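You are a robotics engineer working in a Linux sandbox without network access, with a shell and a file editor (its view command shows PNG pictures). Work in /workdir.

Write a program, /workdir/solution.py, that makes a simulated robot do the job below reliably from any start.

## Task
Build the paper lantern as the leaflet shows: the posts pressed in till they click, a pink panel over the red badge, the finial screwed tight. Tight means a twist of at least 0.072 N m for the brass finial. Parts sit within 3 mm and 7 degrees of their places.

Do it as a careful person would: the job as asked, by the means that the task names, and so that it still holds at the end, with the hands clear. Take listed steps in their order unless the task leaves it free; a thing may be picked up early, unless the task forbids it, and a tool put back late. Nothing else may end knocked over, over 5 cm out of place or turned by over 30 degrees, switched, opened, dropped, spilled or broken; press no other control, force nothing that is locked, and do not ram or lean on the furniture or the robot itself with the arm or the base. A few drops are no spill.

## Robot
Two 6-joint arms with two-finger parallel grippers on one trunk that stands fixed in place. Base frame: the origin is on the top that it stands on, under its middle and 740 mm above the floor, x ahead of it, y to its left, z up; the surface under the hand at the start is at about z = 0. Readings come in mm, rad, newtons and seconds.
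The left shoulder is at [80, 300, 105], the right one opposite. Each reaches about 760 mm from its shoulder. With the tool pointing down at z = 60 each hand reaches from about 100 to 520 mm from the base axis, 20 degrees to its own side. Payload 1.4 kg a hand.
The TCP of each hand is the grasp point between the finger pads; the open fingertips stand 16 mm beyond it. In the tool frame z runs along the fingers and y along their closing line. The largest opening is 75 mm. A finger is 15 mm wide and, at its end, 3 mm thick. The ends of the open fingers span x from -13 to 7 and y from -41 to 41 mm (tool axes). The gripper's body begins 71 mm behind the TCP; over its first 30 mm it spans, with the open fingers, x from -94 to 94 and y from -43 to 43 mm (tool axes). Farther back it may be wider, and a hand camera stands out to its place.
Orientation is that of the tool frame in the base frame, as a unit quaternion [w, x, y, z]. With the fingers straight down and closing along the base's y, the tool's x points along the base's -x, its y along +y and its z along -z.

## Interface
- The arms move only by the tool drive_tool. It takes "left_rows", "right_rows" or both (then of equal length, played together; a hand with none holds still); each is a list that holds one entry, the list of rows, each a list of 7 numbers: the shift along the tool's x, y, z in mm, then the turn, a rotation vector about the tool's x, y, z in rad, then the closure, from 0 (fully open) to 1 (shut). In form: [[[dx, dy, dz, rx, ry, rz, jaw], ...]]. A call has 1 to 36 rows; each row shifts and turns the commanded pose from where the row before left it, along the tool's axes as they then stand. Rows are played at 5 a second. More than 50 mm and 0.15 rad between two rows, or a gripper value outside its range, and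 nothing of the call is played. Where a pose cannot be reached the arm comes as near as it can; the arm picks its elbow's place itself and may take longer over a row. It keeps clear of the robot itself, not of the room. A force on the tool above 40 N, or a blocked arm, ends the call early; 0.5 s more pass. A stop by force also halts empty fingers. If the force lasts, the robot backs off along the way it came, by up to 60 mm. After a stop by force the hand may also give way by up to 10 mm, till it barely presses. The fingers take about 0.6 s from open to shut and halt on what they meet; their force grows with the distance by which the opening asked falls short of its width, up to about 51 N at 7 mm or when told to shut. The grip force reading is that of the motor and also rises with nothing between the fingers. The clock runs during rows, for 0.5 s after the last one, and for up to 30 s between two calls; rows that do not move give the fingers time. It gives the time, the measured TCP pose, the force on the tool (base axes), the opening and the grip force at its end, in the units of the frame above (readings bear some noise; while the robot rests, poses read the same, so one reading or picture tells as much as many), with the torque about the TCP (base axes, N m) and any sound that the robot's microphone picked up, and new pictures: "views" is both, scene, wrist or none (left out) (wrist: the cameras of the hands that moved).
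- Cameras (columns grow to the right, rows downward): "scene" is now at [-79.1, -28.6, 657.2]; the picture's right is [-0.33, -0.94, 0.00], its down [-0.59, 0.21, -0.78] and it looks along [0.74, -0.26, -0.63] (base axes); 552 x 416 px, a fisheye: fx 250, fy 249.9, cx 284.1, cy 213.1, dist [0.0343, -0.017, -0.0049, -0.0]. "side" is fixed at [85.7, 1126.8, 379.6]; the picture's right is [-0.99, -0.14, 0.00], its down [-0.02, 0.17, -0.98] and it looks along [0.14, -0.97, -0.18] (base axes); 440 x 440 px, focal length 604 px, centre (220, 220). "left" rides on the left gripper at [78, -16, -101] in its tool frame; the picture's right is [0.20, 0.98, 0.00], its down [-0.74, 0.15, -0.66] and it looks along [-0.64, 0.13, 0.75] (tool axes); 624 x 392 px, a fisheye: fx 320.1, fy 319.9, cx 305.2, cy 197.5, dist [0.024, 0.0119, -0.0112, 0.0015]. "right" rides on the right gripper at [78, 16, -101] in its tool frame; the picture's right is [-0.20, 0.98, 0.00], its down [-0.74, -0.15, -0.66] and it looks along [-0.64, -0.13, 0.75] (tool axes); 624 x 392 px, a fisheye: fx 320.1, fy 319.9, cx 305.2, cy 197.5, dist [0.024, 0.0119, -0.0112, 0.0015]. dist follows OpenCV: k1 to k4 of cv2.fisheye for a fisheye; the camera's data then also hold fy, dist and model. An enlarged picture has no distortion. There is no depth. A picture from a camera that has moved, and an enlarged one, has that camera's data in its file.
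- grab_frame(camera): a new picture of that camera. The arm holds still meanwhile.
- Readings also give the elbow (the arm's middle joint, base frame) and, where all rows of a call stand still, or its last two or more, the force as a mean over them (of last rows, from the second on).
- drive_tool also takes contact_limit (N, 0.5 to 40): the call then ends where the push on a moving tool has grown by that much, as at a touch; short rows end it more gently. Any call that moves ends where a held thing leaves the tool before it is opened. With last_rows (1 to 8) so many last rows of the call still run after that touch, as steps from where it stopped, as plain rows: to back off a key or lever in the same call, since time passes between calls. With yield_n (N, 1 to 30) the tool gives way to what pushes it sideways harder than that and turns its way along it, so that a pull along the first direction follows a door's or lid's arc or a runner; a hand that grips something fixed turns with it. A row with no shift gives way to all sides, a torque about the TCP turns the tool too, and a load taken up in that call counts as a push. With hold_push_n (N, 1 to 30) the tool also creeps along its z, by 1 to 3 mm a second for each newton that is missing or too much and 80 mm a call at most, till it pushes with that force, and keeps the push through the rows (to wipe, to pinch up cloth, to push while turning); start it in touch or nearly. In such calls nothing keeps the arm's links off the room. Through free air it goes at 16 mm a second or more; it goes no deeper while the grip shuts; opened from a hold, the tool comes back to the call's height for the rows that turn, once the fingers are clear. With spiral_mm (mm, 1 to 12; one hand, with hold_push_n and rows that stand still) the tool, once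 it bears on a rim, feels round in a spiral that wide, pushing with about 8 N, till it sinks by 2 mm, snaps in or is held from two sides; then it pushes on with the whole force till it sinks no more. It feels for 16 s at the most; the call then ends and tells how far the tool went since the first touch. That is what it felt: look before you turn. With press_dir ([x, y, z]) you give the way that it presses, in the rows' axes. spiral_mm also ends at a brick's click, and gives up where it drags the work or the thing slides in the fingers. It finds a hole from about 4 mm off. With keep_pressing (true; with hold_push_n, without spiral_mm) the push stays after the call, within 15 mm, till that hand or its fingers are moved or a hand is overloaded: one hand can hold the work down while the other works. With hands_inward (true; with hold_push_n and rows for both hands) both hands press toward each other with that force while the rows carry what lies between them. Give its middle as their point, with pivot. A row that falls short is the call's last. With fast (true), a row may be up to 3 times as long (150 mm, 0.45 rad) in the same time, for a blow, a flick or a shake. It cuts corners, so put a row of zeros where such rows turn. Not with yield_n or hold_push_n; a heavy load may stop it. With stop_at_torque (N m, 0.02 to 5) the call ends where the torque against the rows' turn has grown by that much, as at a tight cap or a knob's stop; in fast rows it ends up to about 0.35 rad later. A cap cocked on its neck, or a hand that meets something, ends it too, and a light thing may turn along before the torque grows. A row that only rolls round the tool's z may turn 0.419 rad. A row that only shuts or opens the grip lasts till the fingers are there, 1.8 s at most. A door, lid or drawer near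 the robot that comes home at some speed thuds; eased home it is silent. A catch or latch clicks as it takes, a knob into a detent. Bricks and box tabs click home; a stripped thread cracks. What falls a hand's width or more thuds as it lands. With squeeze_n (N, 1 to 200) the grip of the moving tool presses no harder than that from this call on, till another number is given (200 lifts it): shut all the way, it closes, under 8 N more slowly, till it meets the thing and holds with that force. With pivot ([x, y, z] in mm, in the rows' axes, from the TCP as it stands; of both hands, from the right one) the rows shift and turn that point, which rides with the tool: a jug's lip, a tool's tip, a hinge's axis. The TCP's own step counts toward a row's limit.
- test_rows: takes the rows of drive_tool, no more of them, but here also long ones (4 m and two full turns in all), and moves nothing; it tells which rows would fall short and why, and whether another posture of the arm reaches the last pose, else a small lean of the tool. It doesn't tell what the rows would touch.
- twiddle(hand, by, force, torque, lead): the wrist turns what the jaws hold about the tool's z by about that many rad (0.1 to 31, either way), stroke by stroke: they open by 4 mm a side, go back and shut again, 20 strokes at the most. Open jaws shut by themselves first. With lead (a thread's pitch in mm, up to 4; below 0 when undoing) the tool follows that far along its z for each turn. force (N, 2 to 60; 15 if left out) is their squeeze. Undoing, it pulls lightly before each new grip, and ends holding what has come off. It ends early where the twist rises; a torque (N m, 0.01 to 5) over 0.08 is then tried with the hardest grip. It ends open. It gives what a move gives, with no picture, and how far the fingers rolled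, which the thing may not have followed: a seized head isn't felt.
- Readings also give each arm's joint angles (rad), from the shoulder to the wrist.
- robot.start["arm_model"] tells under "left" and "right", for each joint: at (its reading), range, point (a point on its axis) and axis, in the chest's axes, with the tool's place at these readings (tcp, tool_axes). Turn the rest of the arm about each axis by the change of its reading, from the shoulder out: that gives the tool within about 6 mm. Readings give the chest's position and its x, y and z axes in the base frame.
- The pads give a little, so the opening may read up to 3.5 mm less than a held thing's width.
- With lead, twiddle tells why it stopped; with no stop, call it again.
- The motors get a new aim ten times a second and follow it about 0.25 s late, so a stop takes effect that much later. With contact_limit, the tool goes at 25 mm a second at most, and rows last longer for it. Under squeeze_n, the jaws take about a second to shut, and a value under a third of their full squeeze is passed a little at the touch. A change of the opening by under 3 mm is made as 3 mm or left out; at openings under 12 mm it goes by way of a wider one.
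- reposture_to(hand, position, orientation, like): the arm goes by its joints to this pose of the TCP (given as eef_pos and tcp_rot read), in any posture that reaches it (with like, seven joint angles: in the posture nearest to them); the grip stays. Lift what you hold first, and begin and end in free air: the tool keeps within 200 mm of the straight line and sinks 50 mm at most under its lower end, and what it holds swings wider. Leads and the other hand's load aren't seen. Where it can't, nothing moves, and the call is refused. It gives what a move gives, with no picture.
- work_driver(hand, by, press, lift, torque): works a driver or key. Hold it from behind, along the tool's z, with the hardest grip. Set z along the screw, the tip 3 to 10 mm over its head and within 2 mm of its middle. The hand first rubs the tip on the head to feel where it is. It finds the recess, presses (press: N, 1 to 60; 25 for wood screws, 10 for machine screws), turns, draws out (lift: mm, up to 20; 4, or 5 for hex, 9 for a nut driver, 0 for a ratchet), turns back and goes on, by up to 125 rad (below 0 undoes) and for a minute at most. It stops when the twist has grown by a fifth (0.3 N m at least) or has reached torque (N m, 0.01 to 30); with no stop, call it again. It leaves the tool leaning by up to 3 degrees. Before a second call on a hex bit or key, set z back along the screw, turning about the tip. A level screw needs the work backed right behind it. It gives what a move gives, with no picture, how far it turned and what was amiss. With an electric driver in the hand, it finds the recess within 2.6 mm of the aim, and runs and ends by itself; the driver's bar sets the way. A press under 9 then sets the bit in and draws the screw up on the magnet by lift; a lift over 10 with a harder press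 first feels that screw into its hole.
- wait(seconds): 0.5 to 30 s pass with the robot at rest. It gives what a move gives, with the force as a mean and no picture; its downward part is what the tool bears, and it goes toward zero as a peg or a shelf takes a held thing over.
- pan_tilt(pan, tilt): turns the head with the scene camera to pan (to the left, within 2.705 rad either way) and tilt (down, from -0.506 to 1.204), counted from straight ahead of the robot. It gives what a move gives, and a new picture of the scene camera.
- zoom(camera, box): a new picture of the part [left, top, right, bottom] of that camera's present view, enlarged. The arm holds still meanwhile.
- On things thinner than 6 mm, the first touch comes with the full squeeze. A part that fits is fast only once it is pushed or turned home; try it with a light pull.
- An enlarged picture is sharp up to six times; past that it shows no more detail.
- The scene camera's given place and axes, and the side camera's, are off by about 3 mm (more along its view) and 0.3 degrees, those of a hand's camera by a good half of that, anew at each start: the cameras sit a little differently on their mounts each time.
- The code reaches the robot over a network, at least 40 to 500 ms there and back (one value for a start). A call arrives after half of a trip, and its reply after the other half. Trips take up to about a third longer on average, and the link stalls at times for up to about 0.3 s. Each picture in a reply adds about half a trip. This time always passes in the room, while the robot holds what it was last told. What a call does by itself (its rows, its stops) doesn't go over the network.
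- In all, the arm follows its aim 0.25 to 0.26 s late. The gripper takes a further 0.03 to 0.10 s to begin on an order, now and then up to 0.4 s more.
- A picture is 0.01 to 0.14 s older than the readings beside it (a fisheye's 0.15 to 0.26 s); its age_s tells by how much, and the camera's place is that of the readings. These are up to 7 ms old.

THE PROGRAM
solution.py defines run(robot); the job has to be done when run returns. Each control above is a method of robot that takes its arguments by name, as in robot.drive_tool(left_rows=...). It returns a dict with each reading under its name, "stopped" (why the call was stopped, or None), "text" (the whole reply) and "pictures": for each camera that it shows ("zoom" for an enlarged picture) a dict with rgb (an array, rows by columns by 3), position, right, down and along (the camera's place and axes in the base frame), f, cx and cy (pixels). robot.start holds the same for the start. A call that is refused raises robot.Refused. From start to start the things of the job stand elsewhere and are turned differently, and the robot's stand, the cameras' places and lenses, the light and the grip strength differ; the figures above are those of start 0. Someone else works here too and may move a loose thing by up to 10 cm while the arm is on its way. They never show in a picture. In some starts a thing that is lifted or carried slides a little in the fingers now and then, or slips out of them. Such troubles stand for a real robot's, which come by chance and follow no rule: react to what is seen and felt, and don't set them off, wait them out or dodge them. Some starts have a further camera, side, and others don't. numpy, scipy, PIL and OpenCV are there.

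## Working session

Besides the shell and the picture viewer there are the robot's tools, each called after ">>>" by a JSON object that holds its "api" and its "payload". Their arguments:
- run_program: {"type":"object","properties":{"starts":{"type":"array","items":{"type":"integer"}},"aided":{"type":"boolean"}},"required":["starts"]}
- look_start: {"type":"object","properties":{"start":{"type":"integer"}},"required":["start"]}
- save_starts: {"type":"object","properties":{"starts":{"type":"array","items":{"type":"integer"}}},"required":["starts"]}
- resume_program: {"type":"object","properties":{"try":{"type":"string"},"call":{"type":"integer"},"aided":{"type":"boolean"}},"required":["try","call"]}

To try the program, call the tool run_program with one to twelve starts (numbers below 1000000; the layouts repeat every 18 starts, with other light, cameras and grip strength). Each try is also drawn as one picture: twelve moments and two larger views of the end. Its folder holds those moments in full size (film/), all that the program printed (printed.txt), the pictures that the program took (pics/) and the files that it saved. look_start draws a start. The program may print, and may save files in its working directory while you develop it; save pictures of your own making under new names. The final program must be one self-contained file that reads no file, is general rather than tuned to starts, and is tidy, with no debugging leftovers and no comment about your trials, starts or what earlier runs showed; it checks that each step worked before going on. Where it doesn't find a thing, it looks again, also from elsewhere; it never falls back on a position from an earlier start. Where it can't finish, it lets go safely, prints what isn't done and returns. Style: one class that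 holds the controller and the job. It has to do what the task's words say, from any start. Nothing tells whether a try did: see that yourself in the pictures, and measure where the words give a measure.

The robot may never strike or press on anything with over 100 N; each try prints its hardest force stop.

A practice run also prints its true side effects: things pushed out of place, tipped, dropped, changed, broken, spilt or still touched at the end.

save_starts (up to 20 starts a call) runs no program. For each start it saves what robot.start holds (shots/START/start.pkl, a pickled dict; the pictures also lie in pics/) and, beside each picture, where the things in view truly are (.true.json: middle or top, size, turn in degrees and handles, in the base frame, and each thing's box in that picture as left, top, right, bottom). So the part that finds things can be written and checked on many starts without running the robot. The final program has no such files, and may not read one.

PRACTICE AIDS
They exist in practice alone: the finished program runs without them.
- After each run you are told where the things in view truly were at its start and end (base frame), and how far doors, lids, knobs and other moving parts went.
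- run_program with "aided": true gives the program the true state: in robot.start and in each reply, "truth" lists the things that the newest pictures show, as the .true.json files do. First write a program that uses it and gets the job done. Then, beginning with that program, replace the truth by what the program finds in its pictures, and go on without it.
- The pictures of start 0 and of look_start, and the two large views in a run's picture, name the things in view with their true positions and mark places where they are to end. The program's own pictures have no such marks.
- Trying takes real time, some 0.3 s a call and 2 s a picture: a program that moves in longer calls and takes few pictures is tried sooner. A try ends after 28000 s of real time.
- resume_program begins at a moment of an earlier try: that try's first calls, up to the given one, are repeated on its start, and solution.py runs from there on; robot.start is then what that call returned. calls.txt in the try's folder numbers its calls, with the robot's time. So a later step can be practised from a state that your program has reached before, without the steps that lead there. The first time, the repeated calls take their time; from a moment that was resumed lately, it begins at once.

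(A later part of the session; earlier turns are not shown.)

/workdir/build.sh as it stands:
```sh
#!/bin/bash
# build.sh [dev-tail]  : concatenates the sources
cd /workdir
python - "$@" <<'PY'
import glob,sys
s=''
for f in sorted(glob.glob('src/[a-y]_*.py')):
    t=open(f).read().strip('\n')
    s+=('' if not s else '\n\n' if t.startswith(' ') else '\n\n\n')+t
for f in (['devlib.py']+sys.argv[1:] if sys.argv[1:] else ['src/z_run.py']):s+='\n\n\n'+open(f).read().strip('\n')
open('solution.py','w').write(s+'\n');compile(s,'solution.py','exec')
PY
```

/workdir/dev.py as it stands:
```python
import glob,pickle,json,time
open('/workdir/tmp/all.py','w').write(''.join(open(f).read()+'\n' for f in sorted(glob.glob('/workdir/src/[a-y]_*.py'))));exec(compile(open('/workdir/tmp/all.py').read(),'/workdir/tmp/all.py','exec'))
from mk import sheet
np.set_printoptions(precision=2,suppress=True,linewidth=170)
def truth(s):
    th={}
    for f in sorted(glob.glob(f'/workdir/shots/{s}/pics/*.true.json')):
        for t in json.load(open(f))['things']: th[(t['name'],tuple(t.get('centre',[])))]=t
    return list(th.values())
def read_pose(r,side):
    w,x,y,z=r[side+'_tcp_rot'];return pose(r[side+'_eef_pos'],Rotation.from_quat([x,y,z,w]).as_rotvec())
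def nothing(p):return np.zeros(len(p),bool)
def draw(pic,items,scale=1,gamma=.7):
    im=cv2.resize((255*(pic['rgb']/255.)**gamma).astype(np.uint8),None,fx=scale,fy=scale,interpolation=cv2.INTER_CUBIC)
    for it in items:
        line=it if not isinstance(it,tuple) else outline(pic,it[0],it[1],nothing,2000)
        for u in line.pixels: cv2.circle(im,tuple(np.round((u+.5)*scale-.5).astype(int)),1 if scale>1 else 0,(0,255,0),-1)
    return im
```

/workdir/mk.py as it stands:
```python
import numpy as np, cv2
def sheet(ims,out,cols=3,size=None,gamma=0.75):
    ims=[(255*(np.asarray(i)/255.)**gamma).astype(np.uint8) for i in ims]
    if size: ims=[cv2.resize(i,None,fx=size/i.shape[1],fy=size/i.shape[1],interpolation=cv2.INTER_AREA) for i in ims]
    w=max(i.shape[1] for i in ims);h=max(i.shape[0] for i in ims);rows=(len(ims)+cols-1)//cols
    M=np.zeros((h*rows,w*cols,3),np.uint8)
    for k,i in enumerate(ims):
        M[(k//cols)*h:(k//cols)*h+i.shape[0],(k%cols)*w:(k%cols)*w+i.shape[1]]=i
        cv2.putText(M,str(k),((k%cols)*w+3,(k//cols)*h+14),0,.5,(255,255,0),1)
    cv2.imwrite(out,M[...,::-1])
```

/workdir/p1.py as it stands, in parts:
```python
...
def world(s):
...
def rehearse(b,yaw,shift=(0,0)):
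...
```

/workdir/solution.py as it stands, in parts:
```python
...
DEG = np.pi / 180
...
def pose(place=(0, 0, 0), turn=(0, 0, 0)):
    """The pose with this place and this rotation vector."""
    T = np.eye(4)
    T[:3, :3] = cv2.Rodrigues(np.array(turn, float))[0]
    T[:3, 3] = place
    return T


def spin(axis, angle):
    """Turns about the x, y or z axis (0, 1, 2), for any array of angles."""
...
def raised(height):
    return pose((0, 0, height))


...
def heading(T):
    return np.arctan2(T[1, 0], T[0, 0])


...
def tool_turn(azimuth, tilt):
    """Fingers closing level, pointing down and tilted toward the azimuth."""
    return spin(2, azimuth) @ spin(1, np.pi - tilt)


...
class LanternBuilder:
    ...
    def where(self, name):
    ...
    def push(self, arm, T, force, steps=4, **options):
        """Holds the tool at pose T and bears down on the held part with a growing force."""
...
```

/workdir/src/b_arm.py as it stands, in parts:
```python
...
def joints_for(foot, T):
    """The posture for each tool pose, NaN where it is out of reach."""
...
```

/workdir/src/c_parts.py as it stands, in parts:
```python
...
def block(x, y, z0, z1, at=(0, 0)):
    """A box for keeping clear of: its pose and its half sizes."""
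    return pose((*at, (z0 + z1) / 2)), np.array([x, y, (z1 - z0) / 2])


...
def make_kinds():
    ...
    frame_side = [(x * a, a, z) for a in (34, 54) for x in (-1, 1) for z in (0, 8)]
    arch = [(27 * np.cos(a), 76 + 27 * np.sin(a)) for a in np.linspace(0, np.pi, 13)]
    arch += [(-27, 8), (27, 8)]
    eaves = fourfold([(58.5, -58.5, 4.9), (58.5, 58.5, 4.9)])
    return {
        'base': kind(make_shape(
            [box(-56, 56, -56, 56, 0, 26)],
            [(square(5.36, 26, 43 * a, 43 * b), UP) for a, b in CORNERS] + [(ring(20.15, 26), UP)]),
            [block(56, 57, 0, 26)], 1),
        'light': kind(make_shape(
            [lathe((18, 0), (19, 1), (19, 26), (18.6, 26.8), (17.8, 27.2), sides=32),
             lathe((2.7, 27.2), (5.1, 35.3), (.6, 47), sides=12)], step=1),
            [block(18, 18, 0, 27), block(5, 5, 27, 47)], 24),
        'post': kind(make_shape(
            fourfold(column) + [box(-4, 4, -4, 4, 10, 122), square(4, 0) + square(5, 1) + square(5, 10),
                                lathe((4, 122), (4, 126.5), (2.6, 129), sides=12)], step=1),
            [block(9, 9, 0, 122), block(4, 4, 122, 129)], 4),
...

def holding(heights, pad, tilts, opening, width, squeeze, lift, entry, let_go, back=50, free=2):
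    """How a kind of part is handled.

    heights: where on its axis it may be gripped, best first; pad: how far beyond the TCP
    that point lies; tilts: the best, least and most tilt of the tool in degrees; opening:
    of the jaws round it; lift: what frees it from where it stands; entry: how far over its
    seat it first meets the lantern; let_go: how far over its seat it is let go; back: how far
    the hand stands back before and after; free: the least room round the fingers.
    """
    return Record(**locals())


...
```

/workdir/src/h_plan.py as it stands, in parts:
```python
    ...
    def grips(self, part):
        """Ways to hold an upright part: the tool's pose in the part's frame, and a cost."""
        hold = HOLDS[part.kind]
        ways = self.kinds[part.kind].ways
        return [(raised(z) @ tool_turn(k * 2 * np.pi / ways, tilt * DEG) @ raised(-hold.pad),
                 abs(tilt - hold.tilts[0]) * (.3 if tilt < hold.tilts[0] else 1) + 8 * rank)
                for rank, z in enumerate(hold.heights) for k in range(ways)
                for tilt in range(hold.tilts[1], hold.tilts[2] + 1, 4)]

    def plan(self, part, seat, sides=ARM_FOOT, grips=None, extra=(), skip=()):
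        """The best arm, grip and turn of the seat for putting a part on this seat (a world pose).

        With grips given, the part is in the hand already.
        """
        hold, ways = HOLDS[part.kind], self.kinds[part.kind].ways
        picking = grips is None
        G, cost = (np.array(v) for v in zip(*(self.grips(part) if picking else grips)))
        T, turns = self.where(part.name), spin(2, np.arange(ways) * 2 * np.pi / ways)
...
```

```bash
cd /workdir; cat runs/009_start0/log.txt | cut -c1-250
```

```text
   #1 t5 l move 18 at 91.1 501.3 220.8 qerr 11.9 -0.7 -6.8 10.7 -2.3 16.0 way [ 1 -1  1 -1 -1  1] trim 0.0 0.0 0.0 0.0 0.0 0.0 off -3.8 -1.1 1.3 F 2.5 1.6 1.7 w 75.0
   #2 t9 r move 17 at 95.6 -501.1 218.2 qerr 3.0 -7.1 9.2 -3.2 -1.9 1.0 way [-1 -1  1 -1 -1  1] trim 0.0 0.0 0.0 0.0 0.0 0.0 off 0.8 1.3 -1.3 F 1.8 -0.9 3.5 w 75.0
   #3 t9 see scene base True sc 0.82 sh 1737 su 1 d -0.5 -0.1 1.6 | 0.2 -0.2 0.4 cpu 0.31
   #5 t12 see scene post 2 True sc 0.68 sh 693 su 0 d -0.6 0.1 -0.1 | -0.3 -0.1 0.0 cpu 0.30
   #5 t12 see scene post 1 True sc 0.83 sh 769 su 0 d -0.3 0.3 -0.2 | -0.1 -0.1 -0.1 cpu 0.22
   #5 t12 see scene post 3 True sc 0.68 sh 653 su 0 d -0.1 0.3 -0.1 | -0.3 -0.1 0.1 cpu 0.26
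   #5 t12 see scene post 4 True sc 0.70 sh 450 su 0 d 0.7 -0.6 -0.2 | -0.2 -0.1 -0.0 cpu 0.30
   truth panel 1 [210.0, 110.0, 63.0] -82.0 2 est 210.0 110.0 63.0 -82.0 0.0
   truth post 1 [225.0, -1.0, 77.0] -82.0 0 est 225.2 -0.6 76.9 -82.1 0.1
   truth frame [232.0, -405.0, 39.0] -56.0 0 est 232.0 -405.0 39.0 -56.0 0.0
   truth base [268.0, -136.0, 13.0] -97.0 0 est 267.0 -135.3 13.0 -96.7 0.1
   truth panel 2 [280.0, 120.0, 63.0] -82.0 2 est 280.0 120.0 63.0 -82.0 0.0
   truth post 2 [294.0, 9.0, 77.0] -82.0 0 est 294.3 9.5 77.0 -82.0 0.4
   truth panel 3 [349.0, 130.0, 63.0] -82.0 2 est 349.0 130.0 63.0 -82.0 0.0
   truth post 3 [363.0, 19.0, 77.0] -82.0 0 est 363.6 19.5 77.0 -81.9 0.3
   truth roof [407.0, -483.0, 34.0] -170.0 0 est 407.0 -483.0 34.0 -170.0 0.0
   truth panel 4 [418.0, 141.0, 63.0] -82.0 2 est 418.0 141.0 63.0 -82.0 0.0
   truth post 4 [433.0, 30.0, 77.0] -82.0 0 est 432.7 29.5 76.9 -82.0 0.2
   truth light [474.0, -384.0, 32.0] -89.0 0 est 474.0 -384.0 32.0 -89.0 0.0
#5 t12 plan right 1.7908949429175884 8.000000000000027
   #6 t19 r move 18 at 236.0 -203.1 163.6 qerr 3.8 6.8 2.6 -6.4 4.2 5.5 way [ 1  1  1 -1 -1  1] trim 0.0 0.0 0.0 0.0 0.0 0.0 off 1.1 0.4 -1.9 F 1.2 -3.2 3.8 w 75.0
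   #8 t20 see right camera base True sc 0.82 sh 663 su 3 d 0.1 -4.1 -0.2 | -3.5 0.6 -3.5 cpu 0.35
   #8 t20 see right camera post 1 None sc 0.67 sh 65 su 1 d 0.0 -0.0 0.0 | 0.0 -0.0 0.0 cpu 0.02
   #8 t20 see right camera frame True sc 0.88 sh 421 su 0 d -0.8 -1.3 0.1 | -0.2 -0.2 -0.2 cpu 0.04
   #8 t20 see right camera post 2 True sc 0.87 sh 636 su 1 d -0.4 -0.6 0.1 | 0.3 -0.1 0.0 cpu 0.04
   #8 t20 see right camera post 3 True sc 0.84 sh 557 su 0 d -0.1 -0.0 -0.1 | -0.1 0.0 -0.1 cpu 0.03
   #8 t20 see right camera roof True sc 0.71 sh 591 su 0 d 0.8 0.6 -0.2 | 0.3 -0.1 -0.3 cpu 0.04
   #8 t20 see right camera post 4 True sc 0.84 sh 495 su 0 d -0.0 0.1 -0.2 | -0.1 0.0 0.0 cpu 0.03
   #9 t25 r move 13 at 232.7 -198.6 154.1 qerr -5.8 3.5 7.2 -11.5 -1.2 -1.3 way [ 1  1 -1  1  1 -1] trim 0.0 0.0 0.0 0.0 0.0 0.0 off 1.9 -0.0 -2.3 F -0.7 -2.2 -2.4 w 75.0
   #10 t30 r move 19 at 222.5 -155.5 167.9 qerr -6.9 5.7 3.0 -5.9 -2.1 -3.0 way [ 1  1  1  1  1 -1] trim 0.0 0.0 0.0 0.0 0.0 0.0 off 1.0 -0.2 -2.1 F 0.2 -1.5 -0.4 w 75.0
   #12 t31 see right camera base True sc 0.87 sh 686 su 1 d 0.1 1.3 1.0 | 0.2 0.6 0.0 cpu 0.12
   #12 t31 see right camera post 1 None sc 0.64 sh 83 su 0 d 0.0 0.0 0.0 | -0.0 -0.0 -0.0 cpu 0.02
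   #12 t31 see right camera post 3 True sc 0.92 sh 403 su 0 d -0.1 -0.2 -0.2 | -0.1 -0.0 0.0 cpu 0.03
   #12 t31 see right camera post 4 True sc 0.83 sh 506 su 0 d -0.1 0.1 0.3 | 0.1 0.1 -0.0 cpu 0.02
   #13 t35 r move 9 at 282.6 -207.2 100.3 qerr -4.1 5.6 -4.3 0.1 -2.4 -2.5 way [-1 -1  1 -1 -1 -1] trim 0.0 0.0 0.0 0.0 0.0 0.0 off 1.1 0.1 0.1 F 2.0 3.9 4.0 w 75.0
   #15 t36 see right camera base True sc 0.83 sh 705 su 2 d -0.3 1.9 0.8 | 0.0 0.2 -0.0 cpu 0.16
   #15 t36 see right camera post 1 None sc 0.49 sh 34 su 0 d -0.0 -0.0 0.0 | -0.0 0.0 0.0 cpu 0.03
   #15 t36 see right camera post 2 None sc 0.68 sh 62 su 0 d 0.0 0.0 -0.0 | -0.0 -0.0 -0.0 cpu 0.02
   #15 t36 see right camera post 4 True sc 0.83 sh 552 su 1 d 0.0 0.6 -0.3 | 0.0 -0.0 0.1 cpu 0.03
   #16 t40 r move 12 at 290.9 -155.3 84.2 qerr -1.2 4.1 -0.1 -6.1 -2.3 1.3 way [-1  1 -1  1 -1  1] trim 0.0 0.0 0.0 0.0 0.0 0.0 off 1.2 0.6 -1.4 F -7.7 -2.2 -2.6 w 75.0
   #18 t42 see right camera base True sc 0.86 sh 964 su 4 d 0.4 -1.1 1.1 | -0.2 -0.3 0.0 cpu 0.10
   #18 t42 see right camera post 1 False sc 0.55 sh 348 su 0 d -0.0 0.0 0.0 | -0.0 0.0 -0.0 cpu 0.02
   #18 t42 see right camera post 2 True sc 0.82 sh 321 su 0 d 0.0 -0.1 0.0 | -0.0 0.0 -0.1 cpu 0.02
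   #19 t45 r move 8 at 228.8 -25.6 191.6 qerr 6.8 1.9 3.8 -4.3 -2.8 11.3 way [ 1 -1 -1  1 -1  1] trim 0.0 0.0 0.0 0.0 0.0 0.0 off -2.3 1.7 -1.2 F 0.3 -1.4 -3.9 w 40.0
   #20 t48 r move 8 at 227.7 -8.1 150.0 qerr -4.0 -6.6 8.3 -5.8 0.2 0.3 way [ 1  1 -1 -1  1  1] trim 0.0 0.0 0.0 0.0 0.0 0.0 off 0.9 -1.2 0.1 F -0.8 -3.2 0.0 w 40.0
   #22 t49 see right camera post 1 True sc 0.72 sh 644 su 1 d -0.9 0.4 0.6 | 0.1 -0.0 -0.1 cpu 0.15
   #23 t52 r move 7 at 228.0 -2.0 101.7 qerr -8.0 -0.5 -2.4 5.7 0.6 -4.1 way [ 1  1  1 -1  1  1] trim 0.0 0.0 0.0 0.0 0.0 0.0 off 2.3 -2.1 0.8 F 0.7 0.8 1.9 w 40.0
   #24 t52 see right camera post 1 True sc 0.70 sh 962 su 1 d -0.7 -0.4 -0.2 | 0.0 0.0 0.0 cpu 0.14
   #25 t55 r move 1 at 226.5 0.1 99.0 qerr 1.0 2.3 3.5 -4.7 4.5 0.9 way [ 1  1  1 -1  1  1] trim 6.8 -0.4 2.6 -5.8 -0.4 4.8 off 0.5 0.0 -1.6 F 1.0 0.0 1.3 w 40.0
   #27 t59 r move 6 at 226.6 1.9 123.5 qerr 1.9 -0.4 13.5 -19.8 0.3 3.5 way [ 1  1 -1  1  1  1] trim 6.8 -0.4 2.6 -5.8 -0.4 4.8 off 0.1 1.8 -3.3 F -0.9 -3.5 -3.7 w 17.2
   truth base [268.0, -136.0, 13.0] -97.0 0 est 268.8 -135.6 13.0 -96.6 0.0
   truth post 1 [225.0, 1.0, 101.0] -82.0 0 est 226.8 2.1 101.8 -82.2 0.5
#27 t59 offsets [ -2.71   1.5   -7.51 -22.34   0.07 -77.  ] foot -2.2 3.9 -1.0 | 0.1 -0.8 -0.0
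   #28 t59 see right camera post 1 True sc 0.77 sh 648 su 1 d -1.2 -1.1 -0.2 | -0.4 0.2 -0.1 cpu 0.18
   truth post 1 [225.0, 1.0, 101.0] -82.0 0 est 226.2 2.9 101.8 -82.3 0.3
   #29 t62 r move 8 at 278.2 -68.5 133.7 qerr 4.7 13.5 0.2 -4.4 3.3 4.7 way [-1 -1  1 -1  1  1] trim 4.1 -0.2 1.6 -3.5 -0.2 2.9 off 0.2 1.8 -4.1 F 2.7 3.9 1.4 w 17.2
   #30 t66 r move 15 at 308.1 -183.3 121.4 qerr -2.2 9.2 -5.9 -2.5 1.7 1.2 way [-1 -1  1 -1  1  1] trim 2.5 -0.1 0.9 -2.1 -0.1 1.7 off 2.4 0.1 -1.0 F 4.3 1.9 2.3 w 17.2
   #32 t67 see right camera base True sc 0.98 sh 457 su 3 d -0.7 1.1 0.3 | 0.2 0.1 -0.0 cpu 0.02
   #32 t67 see right camera post 1 True sc 0.72 sh 635 su 0 d 0.1 0.1 -0.2 | 0.0 -0.1 0.2 cpu 0.12
   #33 t67 see scene base True sc 0.88 sh 1651 su 1 d -0.3 0.2 -0.2 | -0.0 -0.0 0.0 cpu 0.06
   #33 t67 see scene post 1 True sc 0.85 sh 458 su 0 d -0.0 -0.0 -0.0 | 0.0 0.0 0.1 cpu 0.05
#33 t67 rel -1.5 0.8 18.6 | 0.3 -0.4 0.1
   truth post 1 [307.0, -184.0, 99.0] 174.0 0 est 308.2 -183.8 99.2 173.5 0.5
   #34 t70 r move 1 at 304.7 -183.9 112.6 qerr -1.1 2.8 14.0 -9.7 -0.0 -0.9 way [ 1 -1  1 -1  1  1] trim 5.0 -9.2 23.2 -20.5 -0.6 6.0 off -0.9 -0.8 -4.2 F 3.4 0.1 2.5 w 17.2
   #35 t72 r move 1 at 303.2 -183.0 113.5 qerr 4.2 -5.2 18.4 -9.9 2.3 8.1 way [ 1 -1 -1  1  1  1] trim 5.8 -11.2 13.4 -13.7 -1.1 6.7 off -2.4 0.2 -3.2 F 0.9 -1.1 -2.5 w 17.2
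   #36 t73 r move 1 at 306.1 -181.2 117.4 qerr 2.2 -0.9 -1.5 -3.2 -5.3 2.1 way [-1  1 -1  1 -1 -1] trim 2.8 -7.6 0.5 -6.8 -3.3 1.0 off 0.5 1.9 0.6 F -3.4 -0.2 -3.1 w 17.2
   #37 t74 r move 1 at 306.5 -183.4 116.7 qerr -2.5 -2.7 2.7 -5.8 -0.5 -0.8 way [-1  1  1  1  1 -1] trim 1.3 -6.9 1.6 -4.5 0.4 -0.5 off 0.9 -0.3 -0.0 F -0.1 1.2 1.2 w 17.2
   #38 t76 r move 1 at 306.3 -183.0 116.8 qerr 0.6 -3.2 2.6 -5.5 3.5 2.3 way [ 1  1 -1  1  1  1] trim 3.0 -5.1 -0.3 -0.5 0.8 0.1 off 0.8 -0.1 0.1 F -2.1 -1.3 -0.7 w 17.2
#38 t76 rel -1.3 -0.2 14.1 | -0.0 0.4 -0.1
   #39 t76 see right camera base True sc 0.97 sh 464 su 1 d 0.1 -0.3 -0.0 | -0.0 -0.0 0.0 cpu 0.02
   #39 t76 see right camera post 1 True sc 0.76 sh 636 su 0 d -0.1 0.0 -0.1 | 0.0 -0.0 0.1 cpu 0.10
   #40 t76 see scene base True sc 0.87 sh 1625 su 0 d -0.0 -0.1 0.1 | -0.0 -0.0 0.0 cpu 0.05
   #40 t76 see scene post 1 True sc 0.82 sh 429 su 1 d -0.1 -0.1 -0.1 | 0.0 -0.0 0.0 cpu 0.08
#40 t76 rel -1.5 -0.1 14.2 | 0.0 0.3 -0.0
   #41 t79 r move 1 at 304.4 -182.6 115.2 qerr 0.0 -1.0 4.7 -2.4 -4.3 0.4 way [ 1  1  1  1 -1  1] trim 2.9 -4.5 2.8 -0.9 -1.1 -0.3 off -0.8 0.4 -0.9 F 1.6 0.7 2.0 w 17.2
   #42 t80 r move 1 at 305.9 -183.3 114.7 qerr 1.2 4.9 -0.8 -1.1 4.0 -3.3 way [ 1  1 -1  1  1 -1] trim 2.7 -3.3 -0.5 0.4 1.8 -0.8 off 0.6 -0.3 -1.1 F -4.0 -1.5 -2.7 w 17.2
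   #43 t82 r move 1 at 305.0 -182.5 116.3 qerr 0.6 -3.0 1.4 -1.0 -2.6 1.6 way [-1 -1  1  1 -1  1] trim 1.7 -6.8 0.1 1.2 -1.0 1.5 off -0.4 0.6 0.4 F 3.9 1.6 2.8 w 17.2
   #44 t83 r move 1 at 306.0 -183.8 115.9 qerr -2.2 1.0 -1.2 0.3 2.9 1.3 way [-1  1 -1  1  1 -1] trim 1.3 -4.7 -0.9 1.9 0.8 0.4 off 0.7 -0.8 0.0 F -3.2 0.4 -1.9 w 17.2
   #45 t84 r move 1 at 305.3 -183.8 116.0 qerr -1.6 -0.3 -0.2 1.0 -0.2 -6.3 way [ 1 -1  1  1 -1 -1] trim 2.4 -5.4 -0.1 1.7 -1.2 -0.5 off -0.0 -0.7 0.1 F 2.3 0.3 0.5 w 17.2
#45 t84 rel 0.1 0.8 13.1 | 0.1 -0.0 0.3
#45 t84 checkpoint hover call 45
   #46 t86 r move 4 at 305.6 -182.8 105.9 qerr -1.7 0.3 -4.4 3.2 -4.0 -1.0 way [ 1  1  1 -1 -1  1] trim 2.4 -5.4 -0.1 1.7 -1.2 -0.5 off 0.3 0.3 1.1 F 0.9 -0.3 1.4 w 17.2
#46 t86 rel -0.1 -0.7 3.1 | -0.2 -0.1 -0.0
   #47 t86 see right camera base True sc 0.98 sh 479 su 0 d -0.3 -0.1 0.0 | 0.0 0.0 0.0 cpu 0.02
   #47 t86 see right camera post 1 True sc 0.74 sh 628 su 0 d -0.0 0.0 -0.1 | 0.0 -0.0 0.0 cpu 0.09
   #48 t86 see scene base True sc 0.88 sh 1572 su 2 d -0.0 0.1 -0.0 | -0.0 -0.0 -0.0 cpu 0.06
   #48 t86 see scene post 1 True sc 0.85 sh 375 su 0 d -0.0 -0.1 -0.0 | 0.0 -0.0 0.0 cpu 0.04
#48 t86 rel -0.1 -0.3 3.2 | -0.2 -0.1 -0.0
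   truth post 1 [306.0, -183.0, 84.0] 173.0 0 est 306.7 -182.9 83.7 173.3 0.2
   #49 t90 r move 2 at 305.6 -183.1 103.2 qerr 0.7 -1.2 0.0 -0.7 2.7 1.3 way [ 1 -1  1 -1  1  1] trim 2.4 -5.4 -0.1 1.7 -1.2 -0.5 off 0.3 -0.1 0.3 F 2.5 1.0 7.2 w 17.2
#49 t90 rel -0.5 0.2 0.3 | 0.1 0.2 -0.1
ht_joint angles: [0.396, 0.056, 0.0, 1.84, 1.152, 1.644, 0.585]
right_elbow: [92.1, -287.0, 369.0]
right joints allow a turn about the tool's z of: [1.396, -2.793]
chest position: [-0.1, 0.0, 105.1]
chest axes: [[1.0, 0.0, 0.0001], [0.0, 1.0, 0.0], [-0.0001, 0.0, 1.0]]
head pan, tilt: [0.101, 0.997]
   #50 drive_tool ['heard: snap']
   #50 t92 r move 2 at 305.9 -183.3 101.8 qerr -1.2 7.5 -3.3 2.3 1.5 1.3 way [-1  1  1  1 -1 -1] trim 2.4 -5.4 -0.1 1.7 -1.2 -0.5 off 0.5 -0.4 -1.1 F -0.0 0.3 10.6 w 17.2
#50 t92 rel -0.1 0.7 -1.1 | 0.2 -0.3 -0.1
.387, 0.063, 0.0, 1.84, 1.152, 1.639, 0.583]
right_elbow: [94.0, -286.1, 368.9]
right joints allow a turn about the tool's z of: [1.396, -2.793]
chest position: [-0.1, 0.0, 105.1]
chest axes: [[1.0, 0.0, 0.0001], [0.0, 1.0, -0.0001], [-0.0001, 0.0001, 1.0]]
head pan, tilt: [0.101, 0.997]
heard: snap
   #51 t93 r move 2 at 306.0 -183.4 101.5 qerr -1.2 6.5 -1.2 -0.5 1.5 -0.4 way [ 1 -1  1 -1 -1 -1] trim 2.4 -5.4 -0.1 1.7 -1.2 -0.5 off 0.6 -0.4 -1.4 F 0.7 -1.6 14.5 w 17.2
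#51 t93 rel -0.3 0.6 -1.4 | 0.2 -0.2 -0.1
t angles: [0.393, 0.063, 0.0, 1.84, 1.152, 1.639, 0.581]
right_elbow: [94.0, -286.1, 368.9]
right joints allow a turn about the tool's z of: [1.396, -2.793]
chest position: [-0.1, 0.0, 105.1]
chest axes: [[1.0, 0.0, 0.0001], [0.0, 1.0, -0.0001], [-0.0001, 0.0001, 1.0]]
head pan, tilt: [0.101, 0.997]
   #52 t95 r move 2 at 305.6 -183.6 101.2 qerr -1.2 1.1 5.9 -6.7 1.5 -1.9 way [ 1 -1  1  1 -1 -1] trim 2.4 -5.4 -0.1 1.7 -1.2 -0.5 off 0.3 -0.6 -1.8 F 3.1 0.8 18.9 w 17.2
#52 t95 rel -0.4 0.7 -1.8 | 0.1 0.0 0.0
 angles: [0.393, 0.056, 0.0, 1.847, 1.145, 1.641, 0.579]
right_elbow: [91.9, -287.0, 369.0]
right joints allow a turn about the tool's z of: [1.396, -2.793]
chest position: [-0.1, 0.0, 105.1]
chest axes: [[1.0, 0.0, 0.0002], [0.0, 1.0, -0.0001], [-0.0002, 0.0001, 1.0]]
head pan, tilt: [0.101, 0.997]
   #53 t97 r move 2 at 305.0 -183.8 100.0 qerr -1.2 4.1 7.7 -6.1 1.5 -1.9 way [ 1 -1 -1  1 -1  1] trim 2.4 -5.4 -0.1 1.7 -1.2 -0.5 off -0.3 -0.8 -3.0 F 1.5 -1.9 23.5 w 17.2
#53 t97 rel 0.6 1.2 -3.0 | 0.2 -0.2 0.0
t angles: [0.394, 0.059, 0.0, 1.85, 1.145, 1.642, 0.581]
right_elbow: [93.0, -286.1, 369.2]
right joints allow a turn about the tool's z of: [1.396, -2.793]
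chest position: [-0.1, 0.0, 105.1]
chest axes: [[1.0, 0.0, 0.0002], [0.0, 1.0, -0.0001], [-0.0002, 0.0001, 1.0]]
head pan, tilt: [0.101, 0.997]
   #54 t99 r move 2 at 304.2 -184.1 96.7 qerr -1.2 12.8 12.3 -7.9 1.4 -1.9 way [ 1 -1 -1  1 -1  1] trim 2.4 -5.4 -0.1 1.7 -1.2 -0.5 off -1.1 -1.2 -6.3 F 1.5 -2.5 29.5 w 17.2
#54 t99 rel 2.2 2.1 -6.3 | 0.6 -0.8 0.0
t angles: [0.394, 0.07, 0.0, 1.854, 1.143, 1.642, 0.581]
right_elbow: [94.9, -284.9, 367.9]
right joints allow a turn about the tool's z of: [1.396, -2.793]
chest position: [-0.1, 0.0, 105.1]
chest axes: [[1.0, 0.0, 0.0003], [0.0, 1.0, -0.0002], [-0.0003, 0.0002, 1.0]]
head pan, tilt: [0.101, 0.997]
   #55 t101 r move 2 at 306.2 -183.1 102.8 qerr -0.7 -1.6 2.2 -5.4 0.9 -1.9 way [ 1 -1 -1  1 -1  1] trim 2.4 -5.4 -0.1 1.7 -1.2 -0.5 off 0.8 -0.1 -0.2 F -3.0 -4.2 -4.7 w 17.2
#55 t101 rel -1.2 -0.1 -0.2 | -0.1 0.3 0.1
   #56 t101 see right camera base True sc 0.97 sh 489 su 1 d -0.2 0.1 0.1 | 0.0 0.0 -0.0 cpu 0.02
   #56 t101 see right camera post 1 True sc 0.74 sh 563 su 0 d -0.0 0.0 0.0 | 0.0 -0.0 -0.0 cpu 0.08
   #57 t101 see scene base True sc 0.88 sh 1567 su 2 d -0.0 0.1 0.0 | -0.0 -0.0 0.0 cpu 0.05
   #57 t101 see scene post 1 True sc 0.89 sh 276 su 0 d -0.0 -0.0 -0.0 | 0.0 -0.0 -0.0 cpu 0.01
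#57 t101 rel -1.0 -0.0 -0.0 | -0.0 0.1 0.1
   truth post 1 [306.0, -183.0, 81.0] 173.0 0 est 307.2 -183.0 80.5 173.4 0.2
   #59 t107 r move 7 at 299.4 -182.1 150.1 qerr -1.8 -1.4 11.0 -9.6 -3.2 -5.2 way [ 1 -1 -1  1 -1  1] trim 2.4 -5.4 -0.1 1.7 -1.2 -0.5 off -0.1 -0.2 -2.4 F -0.2 -0.1 -1.9 w 40.2
#59 t107 checkpoint end call 59
```

View /workdir/runs/009_start0/film.png

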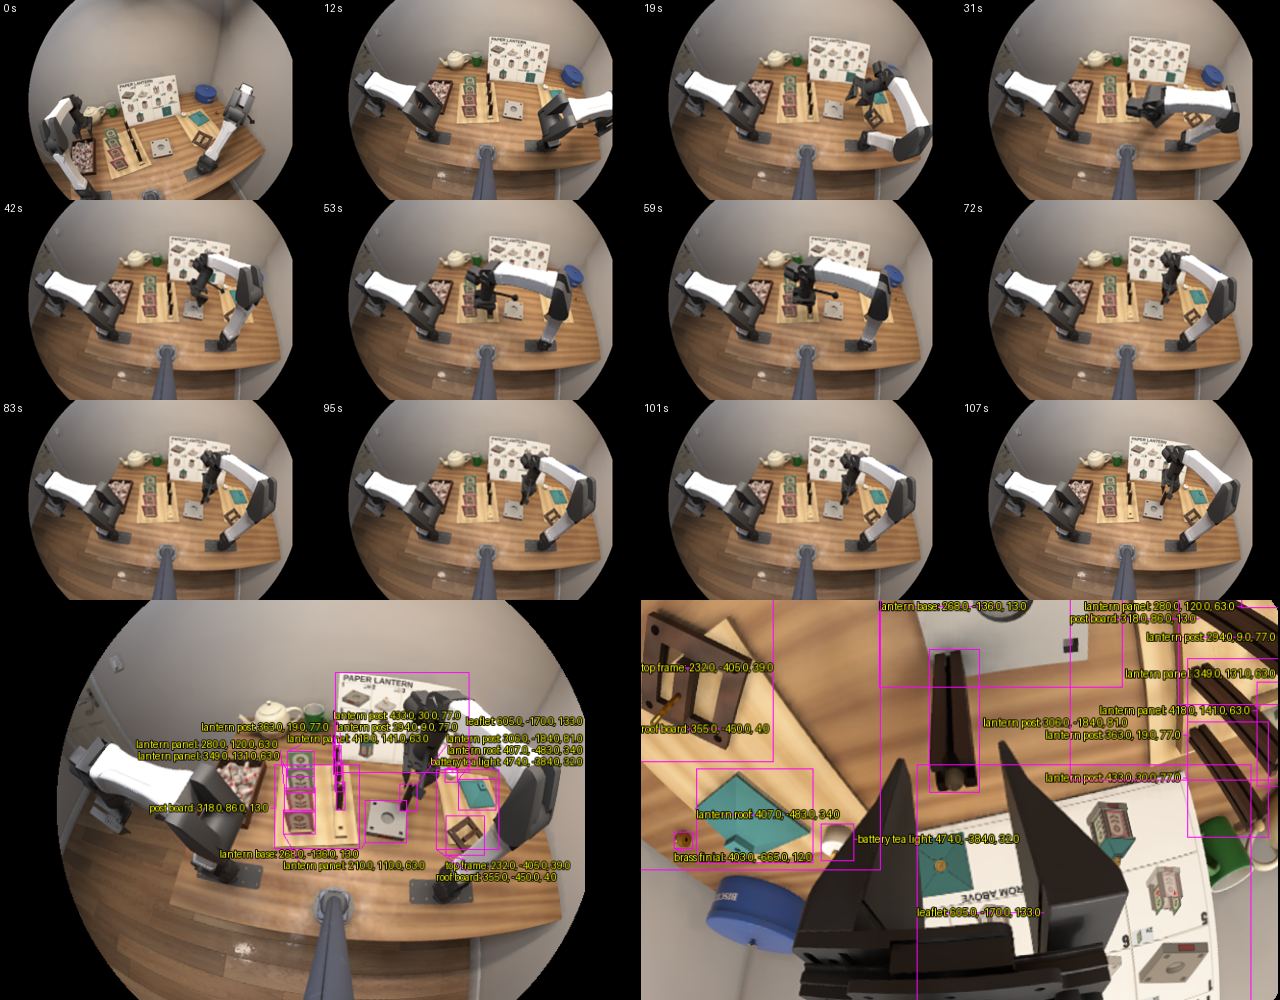

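```bash
cd /workdir
python - <<'EOF'
s=open('/workdir/src/c_parts.py').read()
i=s.index('def holding')
s=s[:i]+'''def holding(spots, round_grip, pad, tilts, opening, width, squeeze, lift, entry, let_go,
            within=1., press=0, back=50, free=2):
    """How a kind of part is handled.

    spots: where it may be gripped (y, z), best first; round_grip: whether from any side;
    pad: how far beyond the TCP that spot lies; tilts: the best, least and most tilt of the
    tool in degrees; opening: of the jaws round it; width: what they then read; squeeze: in N;
    lift: what frees it from where it stands; entry: how far over its seat it first meets the
    lantern; let_go: how far over its seat it is let go; within: how well it is aimed; press:
    with how many N it is set down; back: how far the hand stands back before and after;
    free: the least room round the fingers.
    """
    return Record(**locals())


HOLDS = {
    'base': holding([(38, 21)], False, 11, (4, -8, 32), 52, 35, 200, 8, 0, 0, free=0),
    'light': holding([(0, 20)], True, 9, (8, -8, 44), 58, 37, 20, 30, 12, 1.5, 1.2, free=0),
    'post': holding([(0, 88), (0, 98), (0, 108)], False, 0, (8, -8, 56), 40, 17, 200, 28, 10, 0, .9),
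    'panel': holding([(0, 100)], False, 4, (20, 0, 72), 24, 2, 20, 32, 112, 6, 1.3),
    'frame': holding([(0, 38)], True, 3, (12, -8, 48), 30, 5, 200, 25, 7, 0, 1.2, 3),
    'roof': holding([(0, 46)], False, 11, (16, 0, 64), 48, 27, 200, 25, 60, 0, 1.2, 3, back=35),
}
HOVER = 6
'''
s=s.replace("[block(56, 57, 0, 26)], 1)","[block(56, 56, 0, 26)], 1)")
open('/workdir/src/c_parts.py','w').write(s)
s=open('/workdir/src/h_plan.py').read()
a=s.index("        hold = HOLDS[part.kind]\n        ways");b=s.index("    def plan")
s=s[:a]+'''        hold = HOLDS[part.kind]
        ways = 24 if hold.round_grip else 2 if part.kind == 'panel' else 4
        return [(spin(2, k * 2 * np.pi / ways) @ pose((0, side * y, z)) @ tool_turn(0, tilt * DEG)
                 @ raised(-hold.pad),
                 abs(tilt - hold.tilts[0]) * (.3 if tilt < hold.tilts[0] else 1) + 8 * rank)
                for rank, (y, z) in enumerate(hold.spots) for side in ((1, -1) if y else (1,))
                for k in range(ways) for tilt in range(hold.tilts[1], hold.tilts[2] + 1, 4)]

'''+s[b:]
open('/workdir/src/h_plan.py','w').write(s)
EOF
cat > p2.py <<'EOF'
exec(open('p1.py').read().split("if __name__")[0])
for s in map(int,sys.argv[1:]):
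    b=world(s);y=heading(b.where('base'))/DEG;print('start',s,b.where('base')[:2,3],'yaw',y,'panel',b.where('panel 1')[:2,3],heading(b.where('panel 1'))/DEG)
    for d,sh in [(0,(0,0))]+[(d,sh) for sh in((0,0),(45,0)) for d in(-45,-25,25,45)]+[(0,(45,0))]:print('%4d'%(y+d),'%-8s'%str(sh),rehearse(b,y+d,sh))
EOF
export OMP_NUM_THREADS=1 OPENBLAS_NUM_THREADS=1; (python p1.py > tmp/p1.out &) ; sleep 1; python p2.py 3 5 9 16; cat tmp/p1.out
```

```text
start 3 [307. 212.] yaw -92.0 panel [229. 543.] -102.0
 -92 (0, 0)    r 36/53  l  8/1   l  8/0   l  8/0   l  8/2     ---     ---   l 28/10  l 24/8   l 20/13  l 28/18 
-137 (0, 0)    r 36/53  l  8/0   l  8/1   l  8/1   l  8/1     ---     ---   l 28/10  l 28/14  l 20/9   l 32/21 
-117 (0, 0)    r 36/53  l  8/0   l  8/1   l  8/0   l  8/1     ---     ---   l 24/5   l 24/9   l 20/10  l 28/16 
 -67 (0, 0)    r 36/53  l  8/1   l  8/0   l  8/1   l  8/2   l 36/20  l 40/32  l 36/24  l 32/17  l 24/13  l 40/32 
 -47 (0, 0)    r 36/53  l  8/1   l  8/1   l  8/0   l  8/1   l 28/8   l 28/12    ---     ---   l 20/8   l 32/21 
-137 (45, 0)   l 40/55  l  8/1   l  8/3   l  8/1   l  8/1   l 44/45  l 56/66  l 28/10  l 28/16  l 20/9   l 32/21 
-117 (45, 0)   l 40/55  l  8/1   l  8/2   l  8/0   l  8/1     ---     ---   l 24/5   l 24/9   l 20/10  l 28/16 
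 -67 (45, 0)   l 40/55  l  8/4   l  8/1   l  8/1   l  8/2   l 36/20  l 44/32  l 36/21  l 28/12  l 24/13  l 36/26 
 -47 (45, 0)   l 40/55  l  8/3   l  8/1   l  8/0   l  8/2   l 28/9   l 28/14  l 56/67  l 44/48  l 20/8   l 32/21 
 -92 (45, 0)   l 40/55  l  8/2   l  8/1   l  8/0   l  8/2     ---     ---   l 28/10  l 24/7   l 20/12  l 28/16 
start 5 [317. 249.] yaw -88.0 panel [240. 504.] -89.0
 -88 (0, 0)    r 44/61  l  8/0   l  8/0   l  8/0   l 12/7     ---     ---   l 28/11  l 28/18  l 24/18  l 28/13 
-133 (0, 0)    r 44/61  l  8/0   l  8/1   l  8/1   l 12/7     ---     ---   l 28/11  l 32/21  l 20/10  l 32/20 
-113 (0, 0)    r 44/61  l  8/0   l  8/0   l  8/1   l 12/6     ---     ---   l 24/6   l 28/19  l 20/12  l 28/13 
 -63 (0, 0)    r 44/62  l  8/1   l  8/0   l  8/1   l 12/7   l 40/33  l 44/45  l 32/23  l 32/20  l 20/8   l 36/24 
 -43 (0, 0)    r 44/61  l  8/1   l  8/1   l  8/1   l 12/7   l 28/10  l 32/16    ---     ---   l 20/8   l 32/20 
-133 (45, 0)   l 44/63  l  8/1   l  8/3   l  8/2   l 12/7   l 44/34  l 48/52  l 28/11  l 32/21  l 20/10  l 32/18 
-113 (45, 0)   l 44/63  l  8/1   l  8/2   l  8/1   l 12/6     ---     ---   l 24/6   l 28/19  l 20/11  l 28/13 
 -63 (45, 0)   l 44/64  l  8/4   l  8/1   l  8/1   l 12/7   l 36/27  l 48/40  l 32/17  l 28/20  l 20/8   l 32/22 
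 -43 (45, 0)   l 44/63  l  8/3   l  8/1   l  8/1   l 12/7   l 28/10  l 32/16  l 52/51  l 44/37  l 20/8   l 32/18 
 -88 (45, 0)   l 44/63  l  8/2   l  8/1   l  8/0   l 12/7     ---     ---   l 24/9   l 28/18  l 20/16  l 28/13 
start 9 [289. 228.] yaw -109.0 panel [226. 521.] -88.0
-109 (0, 0)    l 28/51  l  8/0   l  8/0   l  8/0   l 12/6     ---     ---   l 24/9   l 28/15  l 20/11  l 28/16 
-154 (0, 0)    l 28/51  l  8/0   l  8/1   l  8/1   l 12/7   l 36/21  l 40/30  l 40/28  l 44/39  l 20/13  l 44/41 
-134 (0, 0)    r 40/54  l  8/0   l  8/0   l  8/1   l 12/6     ---     ---   l 28/11  l 32/20  l 20/14  l 32/22 
 -84 (0, 0)    r 40/54  l  8/0   l  8/0   l  8/0   l 12/7     ---     ---   l 28/13  l 28/15  l 20/11  l 32/21 
 -64 (0, 0)    l 28/51  l  8/1   l  8/0   l  8/1   l 12/6   l 40/27  l 44/37  l 40/30  l 36/24  l 20/10  l 44/41 
-154 (45, 0)   l 32/47  l  8/0   l  8/2   l  8/1   l 12/7   l 28/14  l 36/22  l 36/22  l 44/36  l 20/11  l 36/27 
-134 (45, 0)   l 32/47  l  8/0   l  8/1   l  8/1   l 12/6     ---     ---   l 28/11  l 28/18  l 20/11  l 32/21 
 -84 (45, 0)   l 32/47  l  8/1   l  8/0   l  8/0   l 12/6     ---     ---   l 28/11  l 28/15  l 20/9   l 28/18 
 -64 (45, 0)   l 32/47  l  8/2   l  8/0   l  8/1   l 12/7   l 36/21  l 44/34  l 36/22  l 32/20  l 20/8   l 36/27 
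-109 (45, 0)   l 32/47  l  8/1   l  8/1   l  8/0   l 12/6     ---     ---   l 24/6   l 28/15  l 20/9   l 28/16 
start 16 [ 279. -136.] yaw -121.0 panel [236. 178.] -105.0
-121 (0, 0)    r  0/23  r 12/7   r 12/8   r 16/13  r 20/22  r 32/17  r 32/22    ---     ---   r 20/10  r 28/16 
-166 (0, 0)    r  0/23  r 12/6   r 12/8   r 16/14  l 20/20  r 32/19  r 32/21  l 36/54    ---   r 20/9   r 32/17 
-146 (0, 0)    r  0/23  r 12/6   r 12/8   r 16/13  r 20/22  r 32/17  r 32/20    ---     ---   r 20/10  r 28/12 
 -96 (0, 0)    r  0/23  r 12/6   r 12/9   r 16/14  r 20/24  r 36/22  r 40/29  r 36/29  r 44/40  r 20/9   r 40/28 
 -76 (0, 0)    r  0/23  r 12/6   r 12/8   r 16/14  r 20/22    ---   l 40/59  r 40/26  r 44/37  r 20/8   r 32/17 
-166 (45, 0)   r  0/24  r 12/6   r 12/8   r 16/14  r 20/23  r 32/18  r 32/21    ---     ---   r 20/9   r 28/12 
-146 (45, 0)   r  0/24  r 12/6   r 12/9   r 16/14  r 20/22  r 32/17  r 32/21    ---     ---   r 20/10  r 28/12 
 -96 (45, 0)   r  0/24  r 12/7   r 12/10  r 16/14  r 20/23  r 36/23  r 44/34  r 40/28  r 44/39  r 20/9   r 36/22 
 -76 (45, 0)   r  0/24  r 12/7   r 12/9   r 16/13  r 20/22    ---     ---   r 40/26  r 44/36  r 20/8   r 28/12 
-121 (45, 0)   r  0/24  r 12/7   r 12/10  r 16/13  r 20/23  r 32/18  r 32/22    ---     ---   r 20/10  r 32/17 
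 0 [ 268. -136.]  -97  r  8/18  r  8/1   r 12/8   r 16/15  r 28/32  r 32/19  r 40/28  r 36/32  l 48/51  r 20/9   r 44/35  0.8
 1 [ 309. -114.]  -90  r  8/13  r  8/5   r 16/13  l 16/16  l 32/33  r 36/26  r 48/38  r 44/36  l 52/56  r 20/9   r 32/21  0.9
 2 [267. -99.]  -89  r  8/14  r 12/10  l 16/17  l 12/9   l 24/26  r 36/26  r 40/35  r 48/46  r 60/65  r 20/9   r 40/28  0.9
 3 [307. 212.]  -92  r 36/53  l  8/1   l  8/0   l  8/0   l  8/2     ---     ---   l 28/10  l 24/8   l 20/13  l 28/18  0.9
 4 [ 277. -168.]  -82  r 12/25  r  8/1   r  8/3   r 16/12  r 20/23  l 48/38  l 52/46  r 32/22  r 44/38  r 20/10  r 32/17  0.9
 5 [317. 249.]  -88  r 44/61  l  8/0   l  8/0   l  8/0   l 12/7     ---     ---   l 28/11  l 28/18  l 24/18  l 28/13  0.7
 6 [ 272. -164.]  -75  r  8/12  r  8/1   r 12/6   r 16/15  r 24/32  l 48/37  l 48/42  r 36/26  r 48/43  r 20/8   r 48/41  1.0
 7 [278. -99.]  -76  r  8/12  r 12/6   l 16/14  l 12/10  l 28/28  l 36/25  l 40/32  r 48/40  r 60/62  r 20/9   r 32/17  1.0
 8 [313. 245.]  -62  r 44/60  l  8/1   l  8/0   l  8/1   l 12/8   l 40/28  l 44/40  l 36/23  l 32/24  l 24/16  l 44/45  0.7
 9 [289. 228.] -109  l 28/51  l  8/0   l  8/0   l  8/0   l 12/6     ---     ---   l 24/9   l 28/15  l 20/11  l 28/16  0.9
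10 [316. -50.]  -96  r  8/16  r 16/18  l 16/18  l 12/8   l 20/20  r 40/32  r 48/42  r 56/55  r 64/78  r 20/15  r 36/23  1.0
11 [ 305. -133.] -115  r  8/13  r 12/7   r 12/13  l 20/19  l 32/36  r 28/17  r 36/25  r 48/52  l 44/45  r 20/9   r 32/17  1.0
12 [ 263. -133.] -101  r  8/14  r 12/8   r 16/14  l 16/14  l 28/31  r 32/22  r 36/30  r 44/41  r 56/57  r 20/9   r 36/26  1.0
13 [ 315. -158.]  -98  r  8/16  r  8/2   r 12/9   r 20/19  r 32/34  r 40/26  r 48/39  r 40/34  l 56/59  r 20/8   r 36/22  1.0
14 [ 318. -149.] -108  r  8/21  r  8/3   r 12/10  r 20/19  r 28/36  r 32/17  r 36/24  r 40/34  l 52/50  r 20/8   r 36/23  1.0
15 [303. -81.]  -65  r  8/13  r 12/11  l 16/12  l 12/10  l 28/28  l 32/35  l 36/31  r 52/41  r 60/58  r 20/22  r 28/13  1.0
16 [ 279. -136.] -121  r  0/23  r 12/7   r 12/8   r 16/13  r 20/22  r 32/17  r 32/22    ---     ---   r 20/10  r 28/16  0.8
17 [269. -60.] -128  r  8/15  r 16/12  l 20/17  l  8/4   l 16/16  r 36/24  r 44/32  l 36/28  l 32/33  r 20/8   r 28/12  1.0
```

```bash
cd /workdir; export OMP_NUM_THREADS=1 OPENBLAS_NUM_THREADS=1; cat > t7.py <<'EOF'
exec(open('dev.py').read())
st=pickle.load(open('shots/0/start.pkl','rb'))
print([ (j['range']) for j in st['arm_model']['left']['joints']] if 'joints' in st['arm_model']['left'] else st['arm_model']['left'])
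for az in (0,90):
  print('roll',az,' needed outward lean (deg) for j4<=1.50; rows z, cols r')
  print('    ',np.arange(160,560,40))
  for z in range(160,270,15):
    o=[]
    for r in range(160,560,40):
        T=np.array([pose((r,0,z))@spin(1,-a*DEG)@tool_turn(az*DEG,0) for a in range(0,50)])
        q=joints_for(np.eye(4),T);ok=np.flatnonzero(q[:,3]<1.5);o.append(ok[0] if len(ok) else -1)
    print(z,' '.join('%3d'%v for v in o))
EOF
python t7.py
```

```text
{'at': [0.00977, 0.43773, 0.0, 1.32942, 1.37968, 1.55998, 0.01239], 'range': [[-2.58309, 3.01942], [-1.53589, 2.05949], [0.0, 0.0], [0.03491, 3.05433], [-1.53589, 1.53589], [0.03491, 3.10669], [-2.05949, 2.05949]], 'point': [[60.0, 300.0, -40.9], [80.0, 299.8, 0.0], [80.0, 299.8, 0.0], [191.9, 298.7, 239.1], [443.9, 296.3, 250.2], [483.0, 295.9, 176.0], [443.3, 295.9, 140.9]], 'axis': [[0.0, 0.0, -1.0], [0.0097, 1.0, 0.0], [0.0, 0.0, 0.0], [0.0097, 1.0, 0.0], [0.0097, 1.0, 0.0], [0.9999, -0.0097, -0.0053], [0.0054, 0.0108, 0.9999]], 'slides': [False, False, False, False, False, False, False], 'tcp': [398.6, 294.4, 10.2], 'tool_axes': [[-1.0, -0.0027, 0.0054], [-0.0028, 0.9999, -0.0107], [-0.0054, -0.0108, -0.9999]]}
roll 0  needed outward lean (deg) for j4<=1.50; rows z, cols r
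     [160 200 240 280 320 360 400 440 480 520]
160   0   0   0   0   2   5   9  14  20  28
175   5   2   2   3   5   8  12  17  23  30
190  10   6   6   6   8  11  14  19  25  32
205  15  11   9  10  11  14  17  21  27  35
220  19  15  13  13  14  17  20  24  30  37
235  23  19  17  16  17  19  22  27  32  39
250  27  23  20  20  20  22  25  29  35  42
265  31  27  24  23  24  25  28  32  37  44
roll 90  needed outward lean (deg) for j4<=1.50; rows z, cols r
     [160 200 240 280 320 360 400 440 480 520]
160   4   0   0   0   0   2   5   8  13  18
175   9   4   2   1   2   4   7  10  15  20
190  14   8   5   5   5   7   9  13  17  23
205  18  12   9   8   8  10  12  15  19  25
220  23  16  13  11  11  12  15  18  22  27
235  27  20  16  14  14  15  17  20  24  29
250  31  23  19  18  17  18  20  22  26  32
265  35  27  23  21  20  21  22  25  29  34
```

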